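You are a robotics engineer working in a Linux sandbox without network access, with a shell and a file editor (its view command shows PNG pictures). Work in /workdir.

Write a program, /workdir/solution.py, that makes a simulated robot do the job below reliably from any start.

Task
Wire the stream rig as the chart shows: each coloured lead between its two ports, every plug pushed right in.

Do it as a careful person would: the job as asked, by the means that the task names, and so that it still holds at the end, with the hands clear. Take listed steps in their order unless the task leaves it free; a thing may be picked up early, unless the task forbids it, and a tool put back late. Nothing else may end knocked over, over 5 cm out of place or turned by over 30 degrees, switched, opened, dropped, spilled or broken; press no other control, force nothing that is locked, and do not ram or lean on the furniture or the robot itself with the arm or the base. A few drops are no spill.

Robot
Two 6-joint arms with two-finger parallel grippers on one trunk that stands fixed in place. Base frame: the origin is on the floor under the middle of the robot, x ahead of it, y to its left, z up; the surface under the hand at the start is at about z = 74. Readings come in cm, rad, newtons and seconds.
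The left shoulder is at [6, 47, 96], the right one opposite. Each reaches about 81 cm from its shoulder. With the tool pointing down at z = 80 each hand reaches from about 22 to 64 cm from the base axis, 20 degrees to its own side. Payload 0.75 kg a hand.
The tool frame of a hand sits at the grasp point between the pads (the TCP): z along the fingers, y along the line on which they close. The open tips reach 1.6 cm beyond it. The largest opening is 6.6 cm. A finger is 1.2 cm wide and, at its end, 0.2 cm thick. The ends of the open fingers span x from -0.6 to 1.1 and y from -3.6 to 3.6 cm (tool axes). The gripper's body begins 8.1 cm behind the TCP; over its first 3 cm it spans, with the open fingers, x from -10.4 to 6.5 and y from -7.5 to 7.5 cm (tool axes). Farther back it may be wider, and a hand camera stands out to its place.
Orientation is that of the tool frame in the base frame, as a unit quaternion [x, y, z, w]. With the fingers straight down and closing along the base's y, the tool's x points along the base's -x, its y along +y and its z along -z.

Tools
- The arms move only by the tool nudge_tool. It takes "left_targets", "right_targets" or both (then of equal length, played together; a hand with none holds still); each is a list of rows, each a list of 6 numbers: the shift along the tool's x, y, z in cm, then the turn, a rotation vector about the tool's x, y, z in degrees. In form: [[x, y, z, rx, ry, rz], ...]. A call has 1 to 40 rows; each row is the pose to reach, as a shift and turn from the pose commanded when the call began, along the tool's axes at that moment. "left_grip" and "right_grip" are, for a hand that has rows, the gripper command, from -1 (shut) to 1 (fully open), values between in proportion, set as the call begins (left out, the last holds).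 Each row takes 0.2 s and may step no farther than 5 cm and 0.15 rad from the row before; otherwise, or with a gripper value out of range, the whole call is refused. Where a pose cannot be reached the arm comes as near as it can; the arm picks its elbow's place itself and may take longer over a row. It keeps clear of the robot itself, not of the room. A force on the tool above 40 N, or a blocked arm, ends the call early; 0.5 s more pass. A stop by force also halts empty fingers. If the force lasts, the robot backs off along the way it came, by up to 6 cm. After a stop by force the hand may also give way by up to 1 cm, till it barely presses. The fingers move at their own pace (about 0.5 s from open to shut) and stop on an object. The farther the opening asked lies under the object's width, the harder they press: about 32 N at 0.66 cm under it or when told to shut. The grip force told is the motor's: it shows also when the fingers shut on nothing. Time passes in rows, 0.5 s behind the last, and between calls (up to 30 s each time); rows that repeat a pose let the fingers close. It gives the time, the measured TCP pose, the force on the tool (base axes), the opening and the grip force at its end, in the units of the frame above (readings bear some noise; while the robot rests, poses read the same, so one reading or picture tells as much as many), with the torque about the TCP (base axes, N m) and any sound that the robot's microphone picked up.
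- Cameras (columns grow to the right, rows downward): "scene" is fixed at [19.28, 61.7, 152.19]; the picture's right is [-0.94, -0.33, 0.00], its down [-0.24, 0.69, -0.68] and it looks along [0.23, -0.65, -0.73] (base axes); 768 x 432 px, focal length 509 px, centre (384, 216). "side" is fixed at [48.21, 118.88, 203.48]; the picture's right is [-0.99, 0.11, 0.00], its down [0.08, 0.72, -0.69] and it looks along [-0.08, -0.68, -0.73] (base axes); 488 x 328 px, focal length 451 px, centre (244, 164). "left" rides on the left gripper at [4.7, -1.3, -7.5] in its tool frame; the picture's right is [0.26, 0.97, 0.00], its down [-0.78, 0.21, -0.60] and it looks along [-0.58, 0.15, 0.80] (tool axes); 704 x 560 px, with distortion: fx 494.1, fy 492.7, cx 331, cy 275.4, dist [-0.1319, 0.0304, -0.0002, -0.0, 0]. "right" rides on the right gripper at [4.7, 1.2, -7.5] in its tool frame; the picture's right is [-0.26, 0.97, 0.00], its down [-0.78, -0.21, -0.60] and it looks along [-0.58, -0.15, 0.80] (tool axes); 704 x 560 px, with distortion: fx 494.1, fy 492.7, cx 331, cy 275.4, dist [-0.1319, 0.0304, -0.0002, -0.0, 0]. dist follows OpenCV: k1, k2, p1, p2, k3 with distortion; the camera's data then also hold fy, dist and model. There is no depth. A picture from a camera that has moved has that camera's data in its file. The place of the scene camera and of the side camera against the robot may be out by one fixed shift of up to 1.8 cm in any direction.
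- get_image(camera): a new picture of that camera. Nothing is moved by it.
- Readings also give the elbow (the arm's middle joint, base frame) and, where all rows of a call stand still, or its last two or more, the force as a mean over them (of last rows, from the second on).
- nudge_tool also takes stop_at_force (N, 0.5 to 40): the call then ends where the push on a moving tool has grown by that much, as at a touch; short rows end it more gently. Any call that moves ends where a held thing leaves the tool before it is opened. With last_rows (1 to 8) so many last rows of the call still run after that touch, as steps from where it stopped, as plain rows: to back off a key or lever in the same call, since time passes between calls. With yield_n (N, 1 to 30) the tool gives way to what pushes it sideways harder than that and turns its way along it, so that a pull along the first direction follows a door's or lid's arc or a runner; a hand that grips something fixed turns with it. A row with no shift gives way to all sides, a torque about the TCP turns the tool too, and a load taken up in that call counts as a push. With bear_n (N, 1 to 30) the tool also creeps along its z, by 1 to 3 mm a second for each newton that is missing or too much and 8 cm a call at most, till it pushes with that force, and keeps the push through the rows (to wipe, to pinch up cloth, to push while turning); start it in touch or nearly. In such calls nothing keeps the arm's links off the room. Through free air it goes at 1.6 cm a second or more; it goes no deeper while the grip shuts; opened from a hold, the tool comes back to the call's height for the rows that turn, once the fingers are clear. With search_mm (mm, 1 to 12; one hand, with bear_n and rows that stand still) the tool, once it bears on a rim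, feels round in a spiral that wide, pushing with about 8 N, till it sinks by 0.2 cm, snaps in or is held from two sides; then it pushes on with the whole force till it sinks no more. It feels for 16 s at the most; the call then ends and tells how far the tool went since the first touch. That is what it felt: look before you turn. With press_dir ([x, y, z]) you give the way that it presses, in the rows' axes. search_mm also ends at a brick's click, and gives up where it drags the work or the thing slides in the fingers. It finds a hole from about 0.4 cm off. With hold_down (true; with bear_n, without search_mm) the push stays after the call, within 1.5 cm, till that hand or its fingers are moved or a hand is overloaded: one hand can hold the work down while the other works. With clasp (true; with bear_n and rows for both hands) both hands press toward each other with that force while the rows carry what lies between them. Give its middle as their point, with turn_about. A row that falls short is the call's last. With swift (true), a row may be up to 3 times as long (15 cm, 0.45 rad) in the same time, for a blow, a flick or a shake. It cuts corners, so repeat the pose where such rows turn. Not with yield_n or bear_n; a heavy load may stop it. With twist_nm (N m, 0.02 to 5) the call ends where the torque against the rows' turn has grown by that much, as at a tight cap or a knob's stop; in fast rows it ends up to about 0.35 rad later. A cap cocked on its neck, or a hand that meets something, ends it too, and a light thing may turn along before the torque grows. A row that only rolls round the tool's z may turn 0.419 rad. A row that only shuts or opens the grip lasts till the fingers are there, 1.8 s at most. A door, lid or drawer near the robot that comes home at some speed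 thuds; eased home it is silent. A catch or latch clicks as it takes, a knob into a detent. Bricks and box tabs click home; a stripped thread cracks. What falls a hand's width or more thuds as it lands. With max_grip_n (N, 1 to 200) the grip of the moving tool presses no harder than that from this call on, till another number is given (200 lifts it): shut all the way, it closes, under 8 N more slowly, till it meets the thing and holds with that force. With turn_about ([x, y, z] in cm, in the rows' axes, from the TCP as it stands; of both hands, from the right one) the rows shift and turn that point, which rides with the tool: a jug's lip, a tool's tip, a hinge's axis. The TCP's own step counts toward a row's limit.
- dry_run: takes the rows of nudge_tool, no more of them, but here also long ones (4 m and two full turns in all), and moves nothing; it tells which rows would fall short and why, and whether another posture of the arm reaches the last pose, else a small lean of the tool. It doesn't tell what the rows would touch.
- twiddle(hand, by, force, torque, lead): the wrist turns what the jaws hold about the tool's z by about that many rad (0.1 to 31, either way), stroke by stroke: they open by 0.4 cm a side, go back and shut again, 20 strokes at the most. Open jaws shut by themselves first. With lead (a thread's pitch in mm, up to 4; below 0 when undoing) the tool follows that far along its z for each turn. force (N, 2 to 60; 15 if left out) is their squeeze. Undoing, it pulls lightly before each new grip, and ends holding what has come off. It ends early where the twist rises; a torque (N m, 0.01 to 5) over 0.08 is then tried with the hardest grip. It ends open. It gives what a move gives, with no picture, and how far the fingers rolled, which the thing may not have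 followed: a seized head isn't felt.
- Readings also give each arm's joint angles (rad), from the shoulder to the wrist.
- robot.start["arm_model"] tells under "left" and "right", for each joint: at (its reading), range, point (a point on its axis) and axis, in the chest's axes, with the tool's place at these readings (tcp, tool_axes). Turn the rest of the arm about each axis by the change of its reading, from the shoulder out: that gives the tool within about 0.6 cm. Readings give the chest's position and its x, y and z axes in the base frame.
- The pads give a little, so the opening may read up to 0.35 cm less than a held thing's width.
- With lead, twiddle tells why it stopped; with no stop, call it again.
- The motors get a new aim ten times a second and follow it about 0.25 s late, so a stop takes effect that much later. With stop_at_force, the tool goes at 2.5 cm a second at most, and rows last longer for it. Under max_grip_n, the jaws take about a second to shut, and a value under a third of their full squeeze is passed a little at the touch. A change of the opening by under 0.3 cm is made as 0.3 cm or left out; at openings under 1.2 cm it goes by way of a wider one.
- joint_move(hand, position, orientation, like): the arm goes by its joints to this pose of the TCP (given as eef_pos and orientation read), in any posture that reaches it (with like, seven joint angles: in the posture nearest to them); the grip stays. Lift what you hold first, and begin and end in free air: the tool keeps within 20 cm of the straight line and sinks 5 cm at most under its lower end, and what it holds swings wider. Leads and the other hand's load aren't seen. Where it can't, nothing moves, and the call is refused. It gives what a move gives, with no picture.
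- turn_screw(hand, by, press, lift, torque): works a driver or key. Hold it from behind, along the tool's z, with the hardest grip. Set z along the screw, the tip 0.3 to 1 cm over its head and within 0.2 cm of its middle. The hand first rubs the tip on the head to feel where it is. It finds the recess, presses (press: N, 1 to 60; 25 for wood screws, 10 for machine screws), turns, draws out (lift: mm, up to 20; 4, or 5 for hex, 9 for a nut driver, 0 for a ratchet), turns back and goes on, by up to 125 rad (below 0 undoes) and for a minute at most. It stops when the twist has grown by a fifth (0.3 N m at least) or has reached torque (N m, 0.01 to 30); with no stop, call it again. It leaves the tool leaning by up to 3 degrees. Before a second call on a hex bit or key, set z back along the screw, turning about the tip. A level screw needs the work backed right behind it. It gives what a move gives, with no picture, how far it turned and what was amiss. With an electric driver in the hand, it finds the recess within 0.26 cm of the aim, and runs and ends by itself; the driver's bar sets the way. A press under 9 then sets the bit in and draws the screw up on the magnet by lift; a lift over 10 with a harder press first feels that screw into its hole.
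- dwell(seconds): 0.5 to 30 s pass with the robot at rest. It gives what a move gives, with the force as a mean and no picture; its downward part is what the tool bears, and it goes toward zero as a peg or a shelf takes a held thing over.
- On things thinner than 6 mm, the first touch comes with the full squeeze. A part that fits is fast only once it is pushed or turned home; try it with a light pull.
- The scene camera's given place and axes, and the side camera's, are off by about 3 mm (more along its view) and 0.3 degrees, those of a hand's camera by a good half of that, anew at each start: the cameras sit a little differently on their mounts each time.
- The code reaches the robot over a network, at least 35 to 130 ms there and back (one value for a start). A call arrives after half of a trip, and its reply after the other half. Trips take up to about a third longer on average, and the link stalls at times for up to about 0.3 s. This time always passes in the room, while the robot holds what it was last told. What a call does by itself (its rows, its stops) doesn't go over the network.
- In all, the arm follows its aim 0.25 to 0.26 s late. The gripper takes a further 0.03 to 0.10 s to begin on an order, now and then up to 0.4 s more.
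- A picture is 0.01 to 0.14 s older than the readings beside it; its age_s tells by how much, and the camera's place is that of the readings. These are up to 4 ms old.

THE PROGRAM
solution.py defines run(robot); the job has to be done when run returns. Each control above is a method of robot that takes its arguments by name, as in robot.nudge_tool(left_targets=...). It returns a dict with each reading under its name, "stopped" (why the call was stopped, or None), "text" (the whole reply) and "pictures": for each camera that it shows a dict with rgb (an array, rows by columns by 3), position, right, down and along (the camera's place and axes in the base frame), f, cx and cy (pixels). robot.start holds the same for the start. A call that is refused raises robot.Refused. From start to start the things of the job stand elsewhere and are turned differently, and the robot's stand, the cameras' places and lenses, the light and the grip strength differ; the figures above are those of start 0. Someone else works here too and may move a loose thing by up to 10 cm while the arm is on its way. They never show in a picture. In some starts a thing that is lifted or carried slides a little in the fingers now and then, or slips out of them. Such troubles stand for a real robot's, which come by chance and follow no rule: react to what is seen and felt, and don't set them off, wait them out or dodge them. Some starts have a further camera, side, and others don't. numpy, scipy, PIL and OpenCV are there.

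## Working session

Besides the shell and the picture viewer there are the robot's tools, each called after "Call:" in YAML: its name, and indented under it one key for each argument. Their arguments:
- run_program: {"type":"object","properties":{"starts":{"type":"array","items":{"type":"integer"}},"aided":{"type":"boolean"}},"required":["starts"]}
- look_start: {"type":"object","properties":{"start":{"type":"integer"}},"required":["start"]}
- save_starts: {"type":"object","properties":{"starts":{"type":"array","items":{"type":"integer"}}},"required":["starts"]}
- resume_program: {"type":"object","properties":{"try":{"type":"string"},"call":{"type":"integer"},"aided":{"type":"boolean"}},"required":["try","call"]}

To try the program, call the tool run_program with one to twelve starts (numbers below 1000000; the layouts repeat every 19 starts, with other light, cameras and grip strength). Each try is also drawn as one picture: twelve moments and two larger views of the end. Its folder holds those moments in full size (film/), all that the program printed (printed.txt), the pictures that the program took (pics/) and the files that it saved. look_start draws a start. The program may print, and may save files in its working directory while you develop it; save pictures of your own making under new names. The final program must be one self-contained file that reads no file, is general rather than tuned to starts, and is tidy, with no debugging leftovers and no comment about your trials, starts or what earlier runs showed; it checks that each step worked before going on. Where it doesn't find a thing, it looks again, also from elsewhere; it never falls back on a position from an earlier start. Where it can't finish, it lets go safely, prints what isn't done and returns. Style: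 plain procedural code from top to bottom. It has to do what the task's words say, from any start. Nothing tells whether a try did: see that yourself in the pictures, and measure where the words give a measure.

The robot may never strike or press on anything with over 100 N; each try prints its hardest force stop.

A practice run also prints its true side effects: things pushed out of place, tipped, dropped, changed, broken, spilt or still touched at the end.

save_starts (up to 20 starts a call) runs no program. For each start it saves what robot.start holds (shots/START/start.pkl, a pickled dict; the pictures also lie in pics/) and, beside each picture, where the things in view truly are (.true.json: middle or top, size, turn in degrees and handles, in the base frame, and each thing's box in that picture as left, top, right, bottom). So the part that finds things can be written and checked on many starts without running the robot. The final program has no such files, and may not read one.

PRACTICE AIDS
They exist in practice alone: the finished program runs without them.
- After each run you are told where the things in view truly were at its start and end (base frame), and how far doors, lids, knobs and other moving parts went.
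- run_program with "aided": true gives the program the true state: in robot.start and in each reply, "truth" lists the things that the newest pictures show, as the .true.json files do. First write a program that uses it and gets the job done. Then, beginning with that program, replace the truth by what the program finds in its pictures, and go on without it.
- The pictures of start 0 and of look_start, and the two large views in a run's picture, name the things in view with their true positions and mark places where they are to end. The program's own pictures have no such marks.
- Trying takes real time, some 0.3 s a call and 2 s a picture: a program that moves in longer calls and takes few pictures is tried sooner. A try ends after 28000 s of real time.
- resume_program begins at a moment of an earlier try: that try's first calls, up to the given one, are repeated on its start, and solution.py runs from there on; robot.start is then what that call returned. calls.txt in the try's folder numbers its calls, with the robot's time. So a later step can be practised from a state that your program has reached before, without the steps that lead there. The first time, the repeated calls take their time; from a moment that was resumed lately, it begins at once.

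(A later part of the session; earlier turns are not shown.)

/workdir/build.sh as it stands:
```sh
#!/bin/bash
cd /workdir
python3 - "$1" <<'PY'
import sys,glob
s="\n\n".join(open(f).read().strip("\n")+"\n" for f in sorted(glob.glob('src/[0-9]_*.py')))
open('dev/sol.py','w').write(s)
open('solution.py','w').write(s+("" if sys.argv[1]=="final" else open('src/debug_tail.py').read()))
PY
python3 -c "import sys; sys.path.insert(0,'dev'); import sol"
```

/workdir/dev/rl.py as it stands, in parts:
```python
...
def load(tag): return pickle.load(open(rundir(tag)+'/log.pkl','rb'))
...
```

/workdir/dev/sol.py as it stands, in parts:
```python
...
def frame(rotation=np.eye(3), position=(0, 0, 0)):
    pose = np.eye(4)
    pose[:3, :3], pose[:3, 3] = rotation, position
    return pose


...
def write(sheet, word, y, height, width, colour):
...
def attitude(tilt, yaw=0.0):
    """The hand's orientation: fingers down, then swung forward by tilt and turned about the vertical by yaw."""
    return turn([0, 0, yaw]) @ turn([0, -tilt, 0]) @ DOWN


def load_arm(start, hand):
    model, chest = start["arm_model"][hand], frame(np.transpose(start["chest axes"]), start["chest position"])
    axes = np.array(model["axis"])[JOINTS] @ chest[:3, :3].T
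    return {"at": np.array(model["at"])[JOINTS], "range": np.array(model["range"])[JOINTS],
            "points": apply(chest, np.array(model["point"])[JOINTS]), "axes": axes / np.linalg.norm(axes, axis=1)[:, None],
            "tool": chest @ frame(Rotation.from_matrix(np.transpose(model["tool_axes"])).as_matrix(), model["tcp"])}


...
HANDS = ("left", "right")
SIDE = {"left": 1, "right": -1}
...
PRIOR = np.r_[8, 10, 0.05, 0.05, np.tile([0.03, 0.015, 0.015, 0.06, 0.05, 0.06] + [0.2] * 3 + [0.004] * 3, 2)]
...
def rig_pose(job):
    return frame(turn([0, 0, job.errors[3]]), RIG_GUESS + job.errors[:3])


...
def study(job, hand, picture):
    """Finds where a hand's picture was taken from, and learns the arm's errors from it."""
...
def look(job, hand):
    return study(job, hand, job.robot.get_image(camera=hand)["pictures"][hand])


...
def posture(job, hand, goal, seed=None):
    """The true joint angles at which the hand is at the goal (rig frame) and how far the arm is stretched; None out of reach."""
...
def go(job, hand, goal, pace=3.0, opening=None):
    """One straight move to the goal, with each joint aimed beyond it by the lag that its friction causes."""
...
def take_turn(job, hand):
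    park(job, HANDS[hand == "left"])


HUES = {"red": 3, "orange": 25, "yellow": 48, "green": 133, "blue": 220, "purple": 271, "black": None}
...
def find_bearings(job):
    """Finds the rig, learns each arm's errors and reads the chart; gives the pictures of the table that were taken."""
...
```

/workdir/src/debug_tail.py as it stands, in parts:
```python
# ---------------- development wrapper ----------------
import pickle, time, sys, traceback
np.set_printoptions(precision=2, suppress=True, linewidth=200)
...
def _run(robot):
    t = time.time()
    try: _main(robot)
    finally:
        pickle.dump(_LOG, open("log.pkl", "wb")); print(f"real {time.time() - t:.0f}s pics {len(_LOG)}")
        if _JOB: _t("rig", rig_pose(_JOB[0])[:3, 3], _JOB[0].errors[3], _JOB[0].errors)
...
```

View /workdir/view/l1.png

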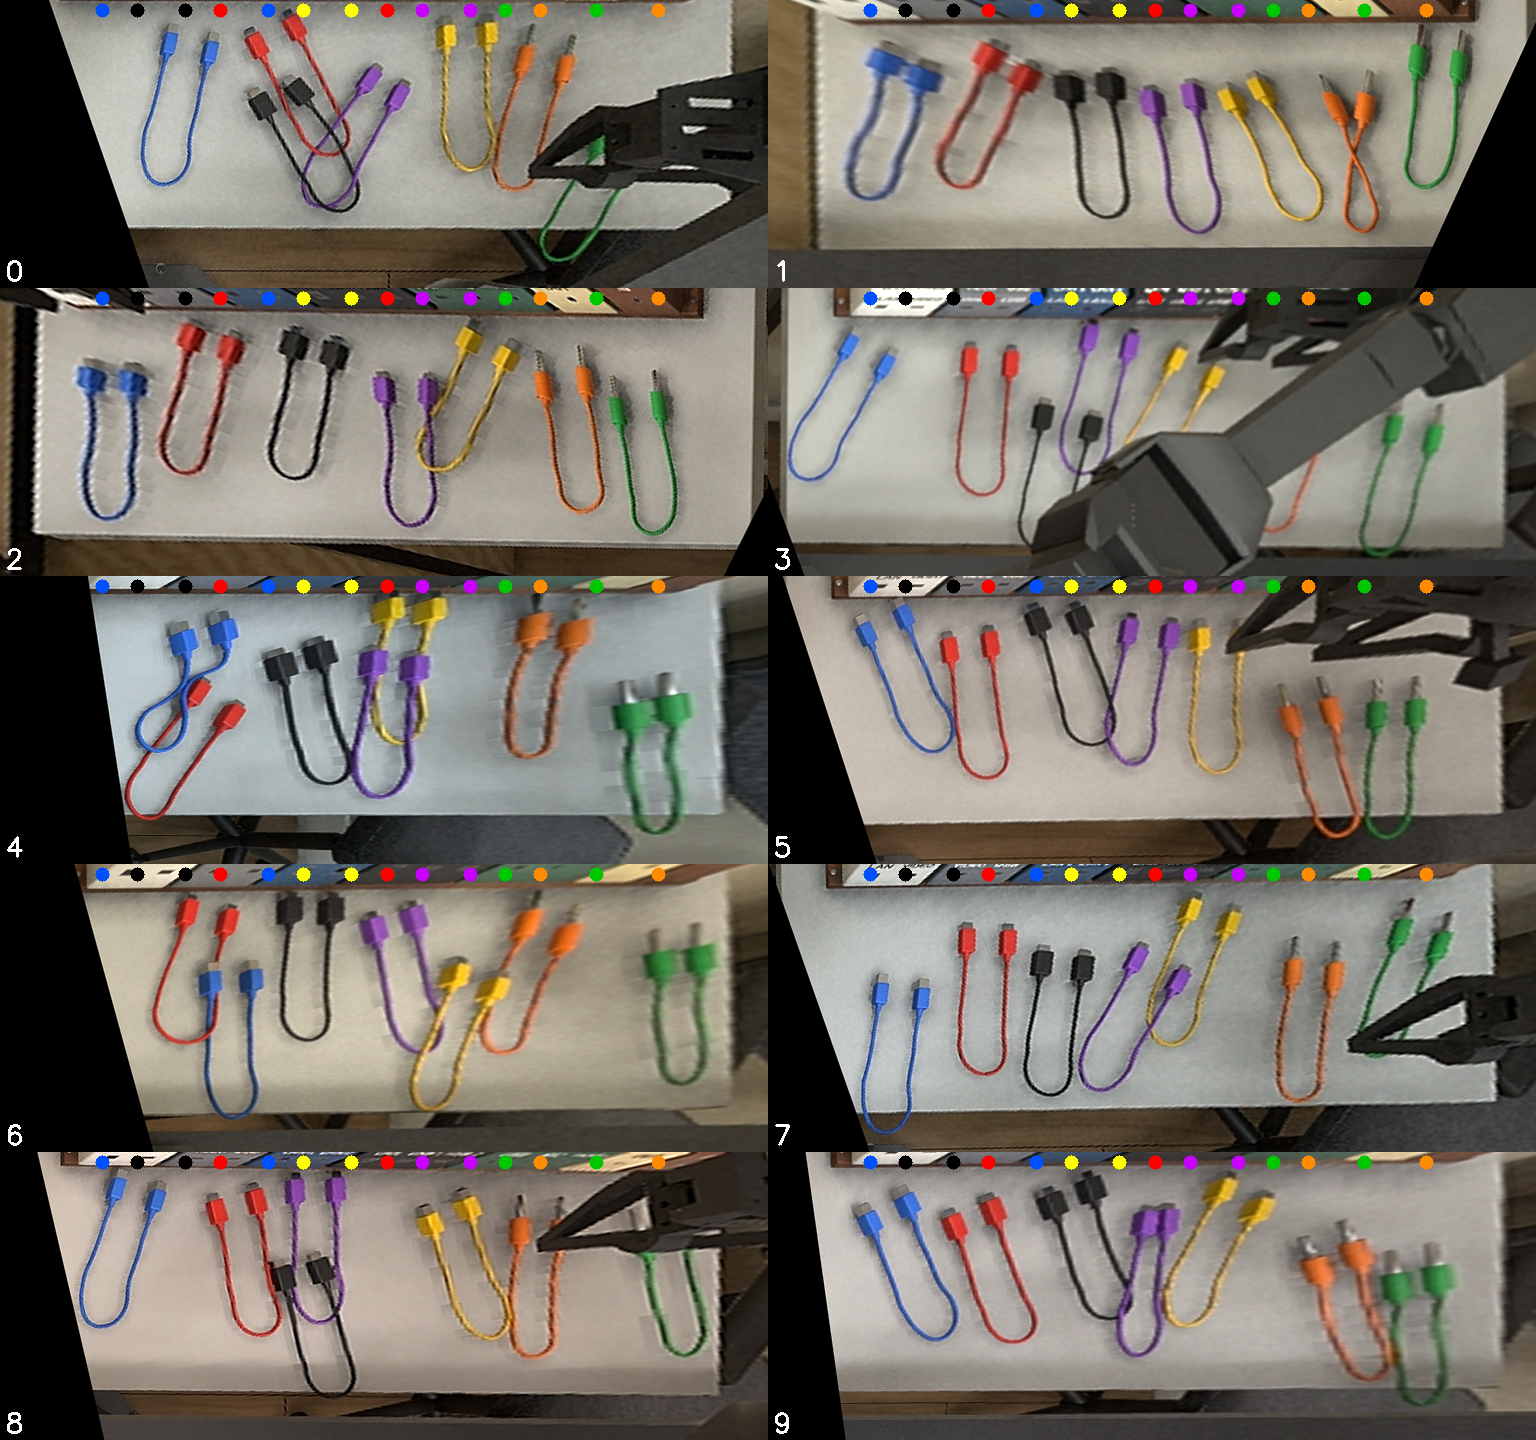

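View /workdir/view/l2.png

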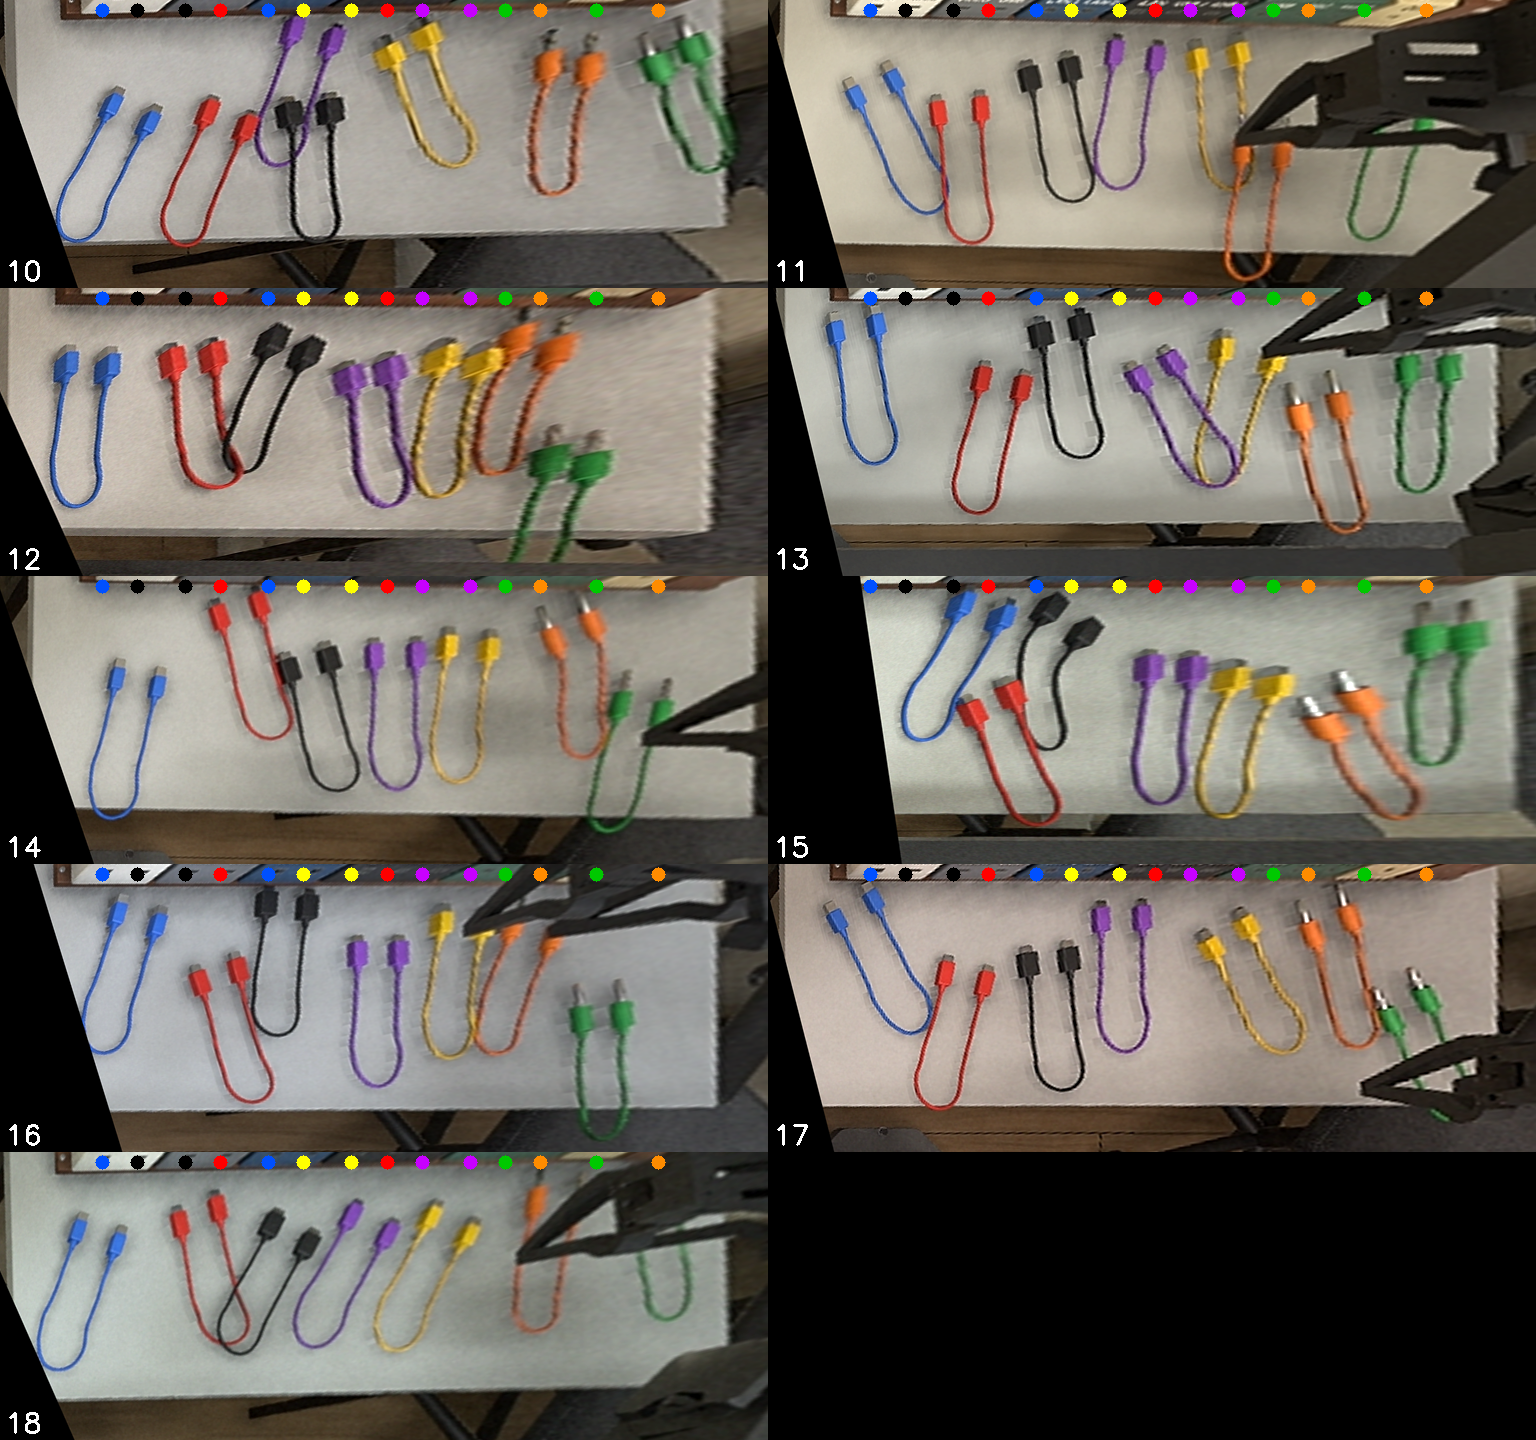

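```bash
cd /workdir; cat > dev/t_ov.py <<'E'
import sys,pickle,time; sys.path.insert(0,'/workdir/dev')
from sol import *
np.set_printoptions(precision=2,suppress=True,linewidth=200)
jobs={}
for s in range(19):
    st=pickle.load(open(f'/workdir/shots/{s}/start.pkl','rb'))
    job = SimpleNamespace(reading=st, arms={hand: load_arm(st, hand) for hand in HANDS}, errors=np.zeros(28), doubt=np.diag(PRIOR ** 2), sightings=[])
    t=time.time()
    for h in HANDS: study(job,h,st['pictures'][h])
    out=[]
    for x,y,z,tilt in ((-22,21,35,-10),(-21,21,38,-10),(-19,21,34,-15),(-16,21,32,-22)):
        for h in HANDS:
            g=frame(attitude(np.radians(tilt),-.26*SIDE[h]),[x,y*SIDE[h],z]); a,st_=posture(job,h,g)
            out.append(f"{st_:.0f}/{'--' if a is None else '%.2f'%a[4]}")
    print(s,rig_pose(job)[:3,3],'%.1f'%np.degrees(job.errors[3]),'%.1fs'%(time.time()-t),out)
    job.reading={k:v for k,v in st.items() if k!='pictures'}; jobs[s]=job
pickle.dump(jobs,open('/workdir/dev/jobs.pkl','wb'))
print(job.arms['left']['range'])
E
python3 dev/t_ov.py; nproc; free -m
```

```text
0 [52.79  1.83 74.  ] 0.4 3.8s ['50/1.83', '52/1.85', '52/1.94', '54/1.97', '52/1.91', '54/1.95', '54/2.02', '56/2.07']
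1 [48.63 -8.11 74.  ] -0.1 3.3s ['54/1.87', '45/1.80', '56/2.00', '47/1.90', '55/1.96', '47/1.85', '57/2.07', '48/1.92']
2 [54.03 -8.03 74.  ] 1.1 3.4s ['56/1.94', '48/1.82', '58/2.10', '51/1.93', '58/2.07', '50/1.90', '60/--', '53/2.00']
3 [49.   -3.24 74.  ] 0.1 3.1s ['51/1.83', '47/1.80', '53/1.94', '50/1.91', '53/1.90', '49/1.87', '54/2.00', '51/1.95']
4 [53.89  2.06 74.  ] 0.2 3.7s ['50/1.84', '53/1.87', '53/1.96', '55/1.99', '53/1.93', '55/1.97', '55/2.04', '57/2.10']
5 [53.28  1.33 74.  ] -1.2 3.4s ['50/1.84', '52/1.85', '53/1.96', '54/1.97', '53/1.93', '54/1.94', '55/2.04', '56/2.06']
6 [48.96  6.6  74.  ] -0.7 3.3s ['46/1.80', '53/1.85', '48/1.91', '55/1.98', '47/1.86', '54/1.94', '49/1.93', '56/2.04']
7 [53.54 -3.6  74.  ] -0.7 3.6s ['53/1.88', '49/1.83', '56/2.01', '52/1.94', '55/1.98', '52/1.91', '58/2.12', '54/2.01']
8 [48.99 -3.42 74.  ] 0.8 3.1s ['51/1.83', '47/1.80', '53/1.94', '50/1.91', '53/1.90', '49/1.87', '54/2.00', '51/1.95']
9 [49.03 -8.1  74.  ] -0.3 3.3s ['54/1.87', '45/1.80', '56/2.00', '48/1.91', '55/1.96', '47/1.85', '57/2.08', '49/1.92']
10 [53.3  -3.38 74.  ] -1.2 3.2s ['53/1.88', '49/1.83', '55/2.00', '52/1.94', '55/1.98', '51/1.90', '57/2.12', '54/2.01']
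11 [54.09 -3.21 74.  ] 1.1 3.4s ['53/1.88', '50/1.84', '56/2.01', '53/1.95', '55/1.98', '52/1.93', '58/2.11', '55/2.04']
12 [54.14  1.98 74.  ] 0.4 3.1s ['51/1.84', '53/1.87', '53/1.96', '55/2.00', '53/1.93', '55/1.97', '55/2.04', '57/2.10']
13 [48.91 -7.69 74.  ] 0.1 3.1s ['53/1.87', '45/1.80', '56/1.99', '48/1.91', '55/1.95', '47/1.86', '57/2.07', '49/1.92']
14 [53.42  2.61 74.  ] 0.9 3.4s ['50/1.83', '53/1.87', '52/1.94', '55/1.99', '52/1.91', '55/1.97', '54/2.02', '57/2.10']
15 [48.61 -7.91 74.  ] 0.0 3.7s ['53/1.86', '45/1.80', '56/1.99', '48/1.90', '55/1.95', '47/1.85', '57/2.06', '49/1.92']
16 [53.61  1.56 74.  ] -0.3 3.3s ['50/1.84', '52/1.86', '53/1.96', '55/1.98', '53/1.93', '54/1.95', '55/2.04', '56/2.08']
17 [53.92  1.86 74.  ] -0.3 3.9s ['51/1.84', '52/1.86', '53/1.96', '55/1.99', '53/1.93', '55/1.96', '55/2.04', '57/2.09']
18 [53.97  1.25 74.  ] -1.2 3.1s ['51/1.85', '52/1.86', '53/1.97', '55/1.98', '53/1.94', '54/1.95', '56/2.06', '56/2.07']
[[-3.05  3.05]
 [-1.82  1.22]
 [ 0.03  3.11]
 [-3.05  3.05]
 [-1.83  2.2 ]
 [-3.05  3.05]]
2
               total        used        free      shared  buff/cache   available
Mem:            3984         358        3473          13         384        3625
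Swap:              0           0           0
```

```bash
cd /workdir; cat runs/015_start17/printed.txt | head -20; head -30 runs/015_start17/calls.txt; grep -E "^==|^!!|gap " runs/015_start17/trace.txt | cut -c1-170
```

```text
not done: ['MINI PC USB 2', 'PREAMP OUT']
real 979s pics 123
1 5.3 s nudge_tool
2 6.5 s nudge_tool
3 6.6 s get_image
4 9.0 s nudge_tool
5 9.1 s get_image
6 11.8 s nudge_tool
7 11.9 s get_image
8 14.5 s nudge_tool
9 14.6 s get_image
10 16.9 s nudge_tool
11 19.1 s nudge_tool
12 19.2 s get_image
13 21.7 s nudge_tool
14 21.8 s get_image
15 24.5 s nudge_tool
16 24.6 s get_image
17 27.2 s nudge_tool
18 27.3 s get_image
19 32.7 s nudge_tool
20 32.8 s get_image
21 34.7 s nudge_tool
22 35.6 s nudge_tool
23 36.4 s nudge_tool
24 37.6 s nudge_tool
25 38.4 s nudge_tool
26 39.4 s nudge_tool
27 41.4 s nudge_tool
28 43.0 s nudge_tool
29 44.8 s nudge_tool
30 46.0 s nudge_tool
== 27s connect orange [ -4.54 -25.91   0.74] [23.  0. -0.] port 13 -34.3
!! AMISS the orange plug sits too deep in the fingers
== 75s connect yellow [-8.36 -8.48  0.68] [31. -0. -2.] port 5 10.000000000000007
== 93s connect blue [-2.38 34.1   0.69] [28.  0. -2.] port 4 14.400000000000006
   gap blue 4 -0.000651881538216199 at [ 0.   14.4   4.02] ypr [0.8 0.1 0.8] match 1.00 seen 1.00
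== 127s connect blue [-4.89 38.71  0.72] [28. -0. -0.] port 0 35.2
!! AMISS the blue plug is not where it was seen
== 132s connect black [-9.74  9.41  0.57] [ 7. -0.  0.] port 2 24.800000000000004
   gap black 2 -0.011492701839344822 at [ 0.01 24.78  4.05] ypr [ 0.1 -0.2 -0. ] match 0.95 seen 1.00
== 163s connect black [-10.4   14.6    0.59] [ 7. -0. -1.] port 1 30.8
   gap black 1 -0.019343350176654433 at [ 0.02 30.81  4.03] ypr [-0.   0.2  0.3] match 0.98 seen 1.00
== 200s connect blue [-8.63 31.42  0.7 ] [46.  1.  2.] port 0 35.2
   gap blue 0 0.05755616155038833 at [-0.06 35.2   4.04] ypr [ 0.3 -0.1  0.3] match 1.00 seen 1.00
== 232s connect yellow [-11.47   2.14   0.69] [ 3.  0. -1.] port 5 10.000000000000007
   gap yellow 5 0.07971844708033023 at [-0.08 10.    4.04] ypr [ 0.4 -0.1  0.6] match 1.00 seen 1.00
== 265s connect purple [-4.47  0.13  0.56] [3. 1. 0.] port 9 -10.799999999999995
   gap purple 9 0.06676935597305655 at [ -0.07 -10.82   4.04] ypr [-0.1  0.1 -0.2] match 1.00 seen 1.00
== 304s connect purple [-4.64  5.38  0.53] [3. 0. 0.] port 8 -4.799999999999995
!! AMISS the purple plug did not go into MINI PC USB 2
== 380s connect yellow [-12.39  -7.56   0.7 ] [-75.   0.  -0.] port 6 4.000000000000005
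   gap yellow 6 -0.021112104132875127 at [0.02 4.01 4.05] ypr [0.2 0.  0.3] match 1.00 seen 1.00
== 434s connect purple [-8.75 -1.29  0.71] [44.  4.  1.] port 8 -4.799999999999995
!! AMISS the right hand can't reach [-7.2  6.9  9.1]
== 439s connect red [-12.76  20.07   0.54] [-13.  -0.   1.] port 7 -0.399999999999995
!! AMISS stopped in row 8 (left hand): the arm was blocked; the commanded pose is now the measured one
== 463s connect green [-16.77 -31.62   0.74] [28.  0. -0.] port 10 -15.199999999999996
   gap green 10 -0.030113464807771984 at [  0.03 -15.21   4.04] ypr [ 0.5  0.  -0. ] match 0.97 seen 1.00
== 515s connect green [-14.86 -35.48   0.73] [32. -0. -0.] port 12 -26.499999999999993
!! AMISS stopped in row 2 (right hand): the force on the tool passed its limit at 41 N (the readings are from after the stop); the commanded pose is now the measured one
== 528s connect green [-14.27 -32.07   0.67] [-69.  -1.  -0.] port 12 -26.499999999999993
!! AMISS stopped in row 2 (right hand): the force on the tool passed its limit at 40 N (the readings are from after the stop); the commanded pose is now the measured one
== 534s connect orange [-10.12 -28.25   0.81] [-60.   1.  -0.] port 11 -19.599999999999994
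   gap orange 11 -0.04285386672041451 at [  0.04 -19.6    4.05] ypr [-0.  0. -0.] match 1.00 seen 1.00
== 569s connect orange [-12.65 -30.68   0.77] [-59.   0.  -0.] port 13 -34.3
!! AMISS stopped in row 4 (right hand): the force on the tool passed its limit at 40 N (the readings are from after the stop); the commanded pose is now the measured one
== 615s connect orange [ -9.05 -35.06   0.74] [-45.   0.  -0.] port 13 -34.3
   gap orange 13 -0.04554924940429746 at [  0.05 -34.31   4.03] ypr [ 0.3  0.1 -0. ] match 0.99 seen 1.00
== 648s connect green [-12.45 -28.59   0.73] [-68.  -0.  -0.] port 12 -26.499999999999993
!! AMISS stopped in row 4 (right hand): the force on the tool passed its limit at 40 N (the readings are from after the stop); the commanded pose is now the measured one
!! AMISS stopped in row 4 (right hand): the force on the tool passed its limit at 40 N (the readings are from after the stop); the commanded pose is now the measured one
== 688s connect red [-10.37  16.57   0.54] [ 2. -0.  2.] port 7 -0.399999999999995
   gap red 7 0.016015483899575217 at [-0.02 -0.39  4.05] ypr [-0.1 -0.1  0.4] match 0.79 seen 1.00
== 726s connect red [-9.98 25.04  0.55] [17.  0. -1.] port 3 20.400000000000006
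!! AMISS the red plug is not where it was seen
== 731s connect purple [-5.58  8.66  0.83] [53. 15.  1.] port 8 -4.799999999999995
!! AMISS the purple plug did not go into MINI PC USB 2
== 802s connect red [-15.06  12.59   0.56] [64.  0. -0.] port 3 20.400000000000006
   gap red 3 0.05551168012316471 at [-0.06 20.4   4.05] ypr [ 0.6  0.  -0.2] match 1.00 seen 1.00
== 837s connect purple [-9.89 -4.48  0.56] [-14.   1.   1.] port 8 -4.799999999999995
!! AMISS the purple plug is not where it was seen
== 847s connect green [ -5.77 -26.14   0.76] [-28.  -0.  -0.] port 12 -26.499999999999993
!! AMISS the green plug is not where it was seen
== 852s connect green [ -5.48 -25.14   0.76] [-23.  -0.  -0.] port 12 -26.499999999999993
!! AMISS the green plug is not where it was seen
== 858s connect purple [-9.97  2.89  0.66] [-71.   2.  -1.] port 8 -4.799999999999995
!! AMISS the purple plug is not where it was seen
== 870s connect purple [-9.96  2.84  0.66] [-71.   2.  -1.] port 8 -4.799999999999995
!! AMISS the purple plug is not where it was seen
== 891s connect green [ -5.52 -25.21   0.76] [-23.  -0.   0.] port 12 -26.499999999999993
!! AMISS the green plug is not where it was seen
```

```bash
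cd /workdir; python3 - <<'E'
s=open('src/debug_tail.py').read()
s=s.replace('''print(f"real {time.time() - t:.0f}s pics {len(_LOG)}")''','''print(f"real {time.time() - t:.0f}s cpu {time.process_time():.0f}s pics {len(_LOG)} rss {resource.getrusage(resource.RUSAGE_SELF).ru_maxrss // 1024}")''').replace("import pickle, time,","import resource, pickle, time,")
open('src/debug_tail.py','w').write(s)
E
cat > dev/exp3.py <<'E'

def run(robot):
    job = SimpleNamespace(robot=robot, reading=robot.start, arms={hand: load_arm(robot.start, hand) for hand in HANDS},
                          lag={hand: np.zeros(6) for hand in HANDS}, errors=np.zeros(28), doubt=np.diag(PRIOR ** 2), sightings=[],
                          wiring=None, done=set(), loose=[], held=None, failures=dict.fromkeys(HUES, 0), surveys=0,
                          last_seen={}, last_y=0.0)
    find_bearings(job)
    for hand in HANDS[::-1]:
        take_turn(job, hand)
        for x, y, z, tilt in ((-16, 10, 18, -20), (-16, 30, 18, -20), (-21, 21, 36, -12)):
            go(job, hand, frame(attitude(np.radians(tilt), -0.26 * SIDE[hand]), [x, y * SIDE[hand], z]), 4.0)
            look(job, hand)
E
./build.sh dbg; (cat dev/sol.py dev/exp3.py src/debug_tail.py) > solution.py
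```

```text
(no output)
```

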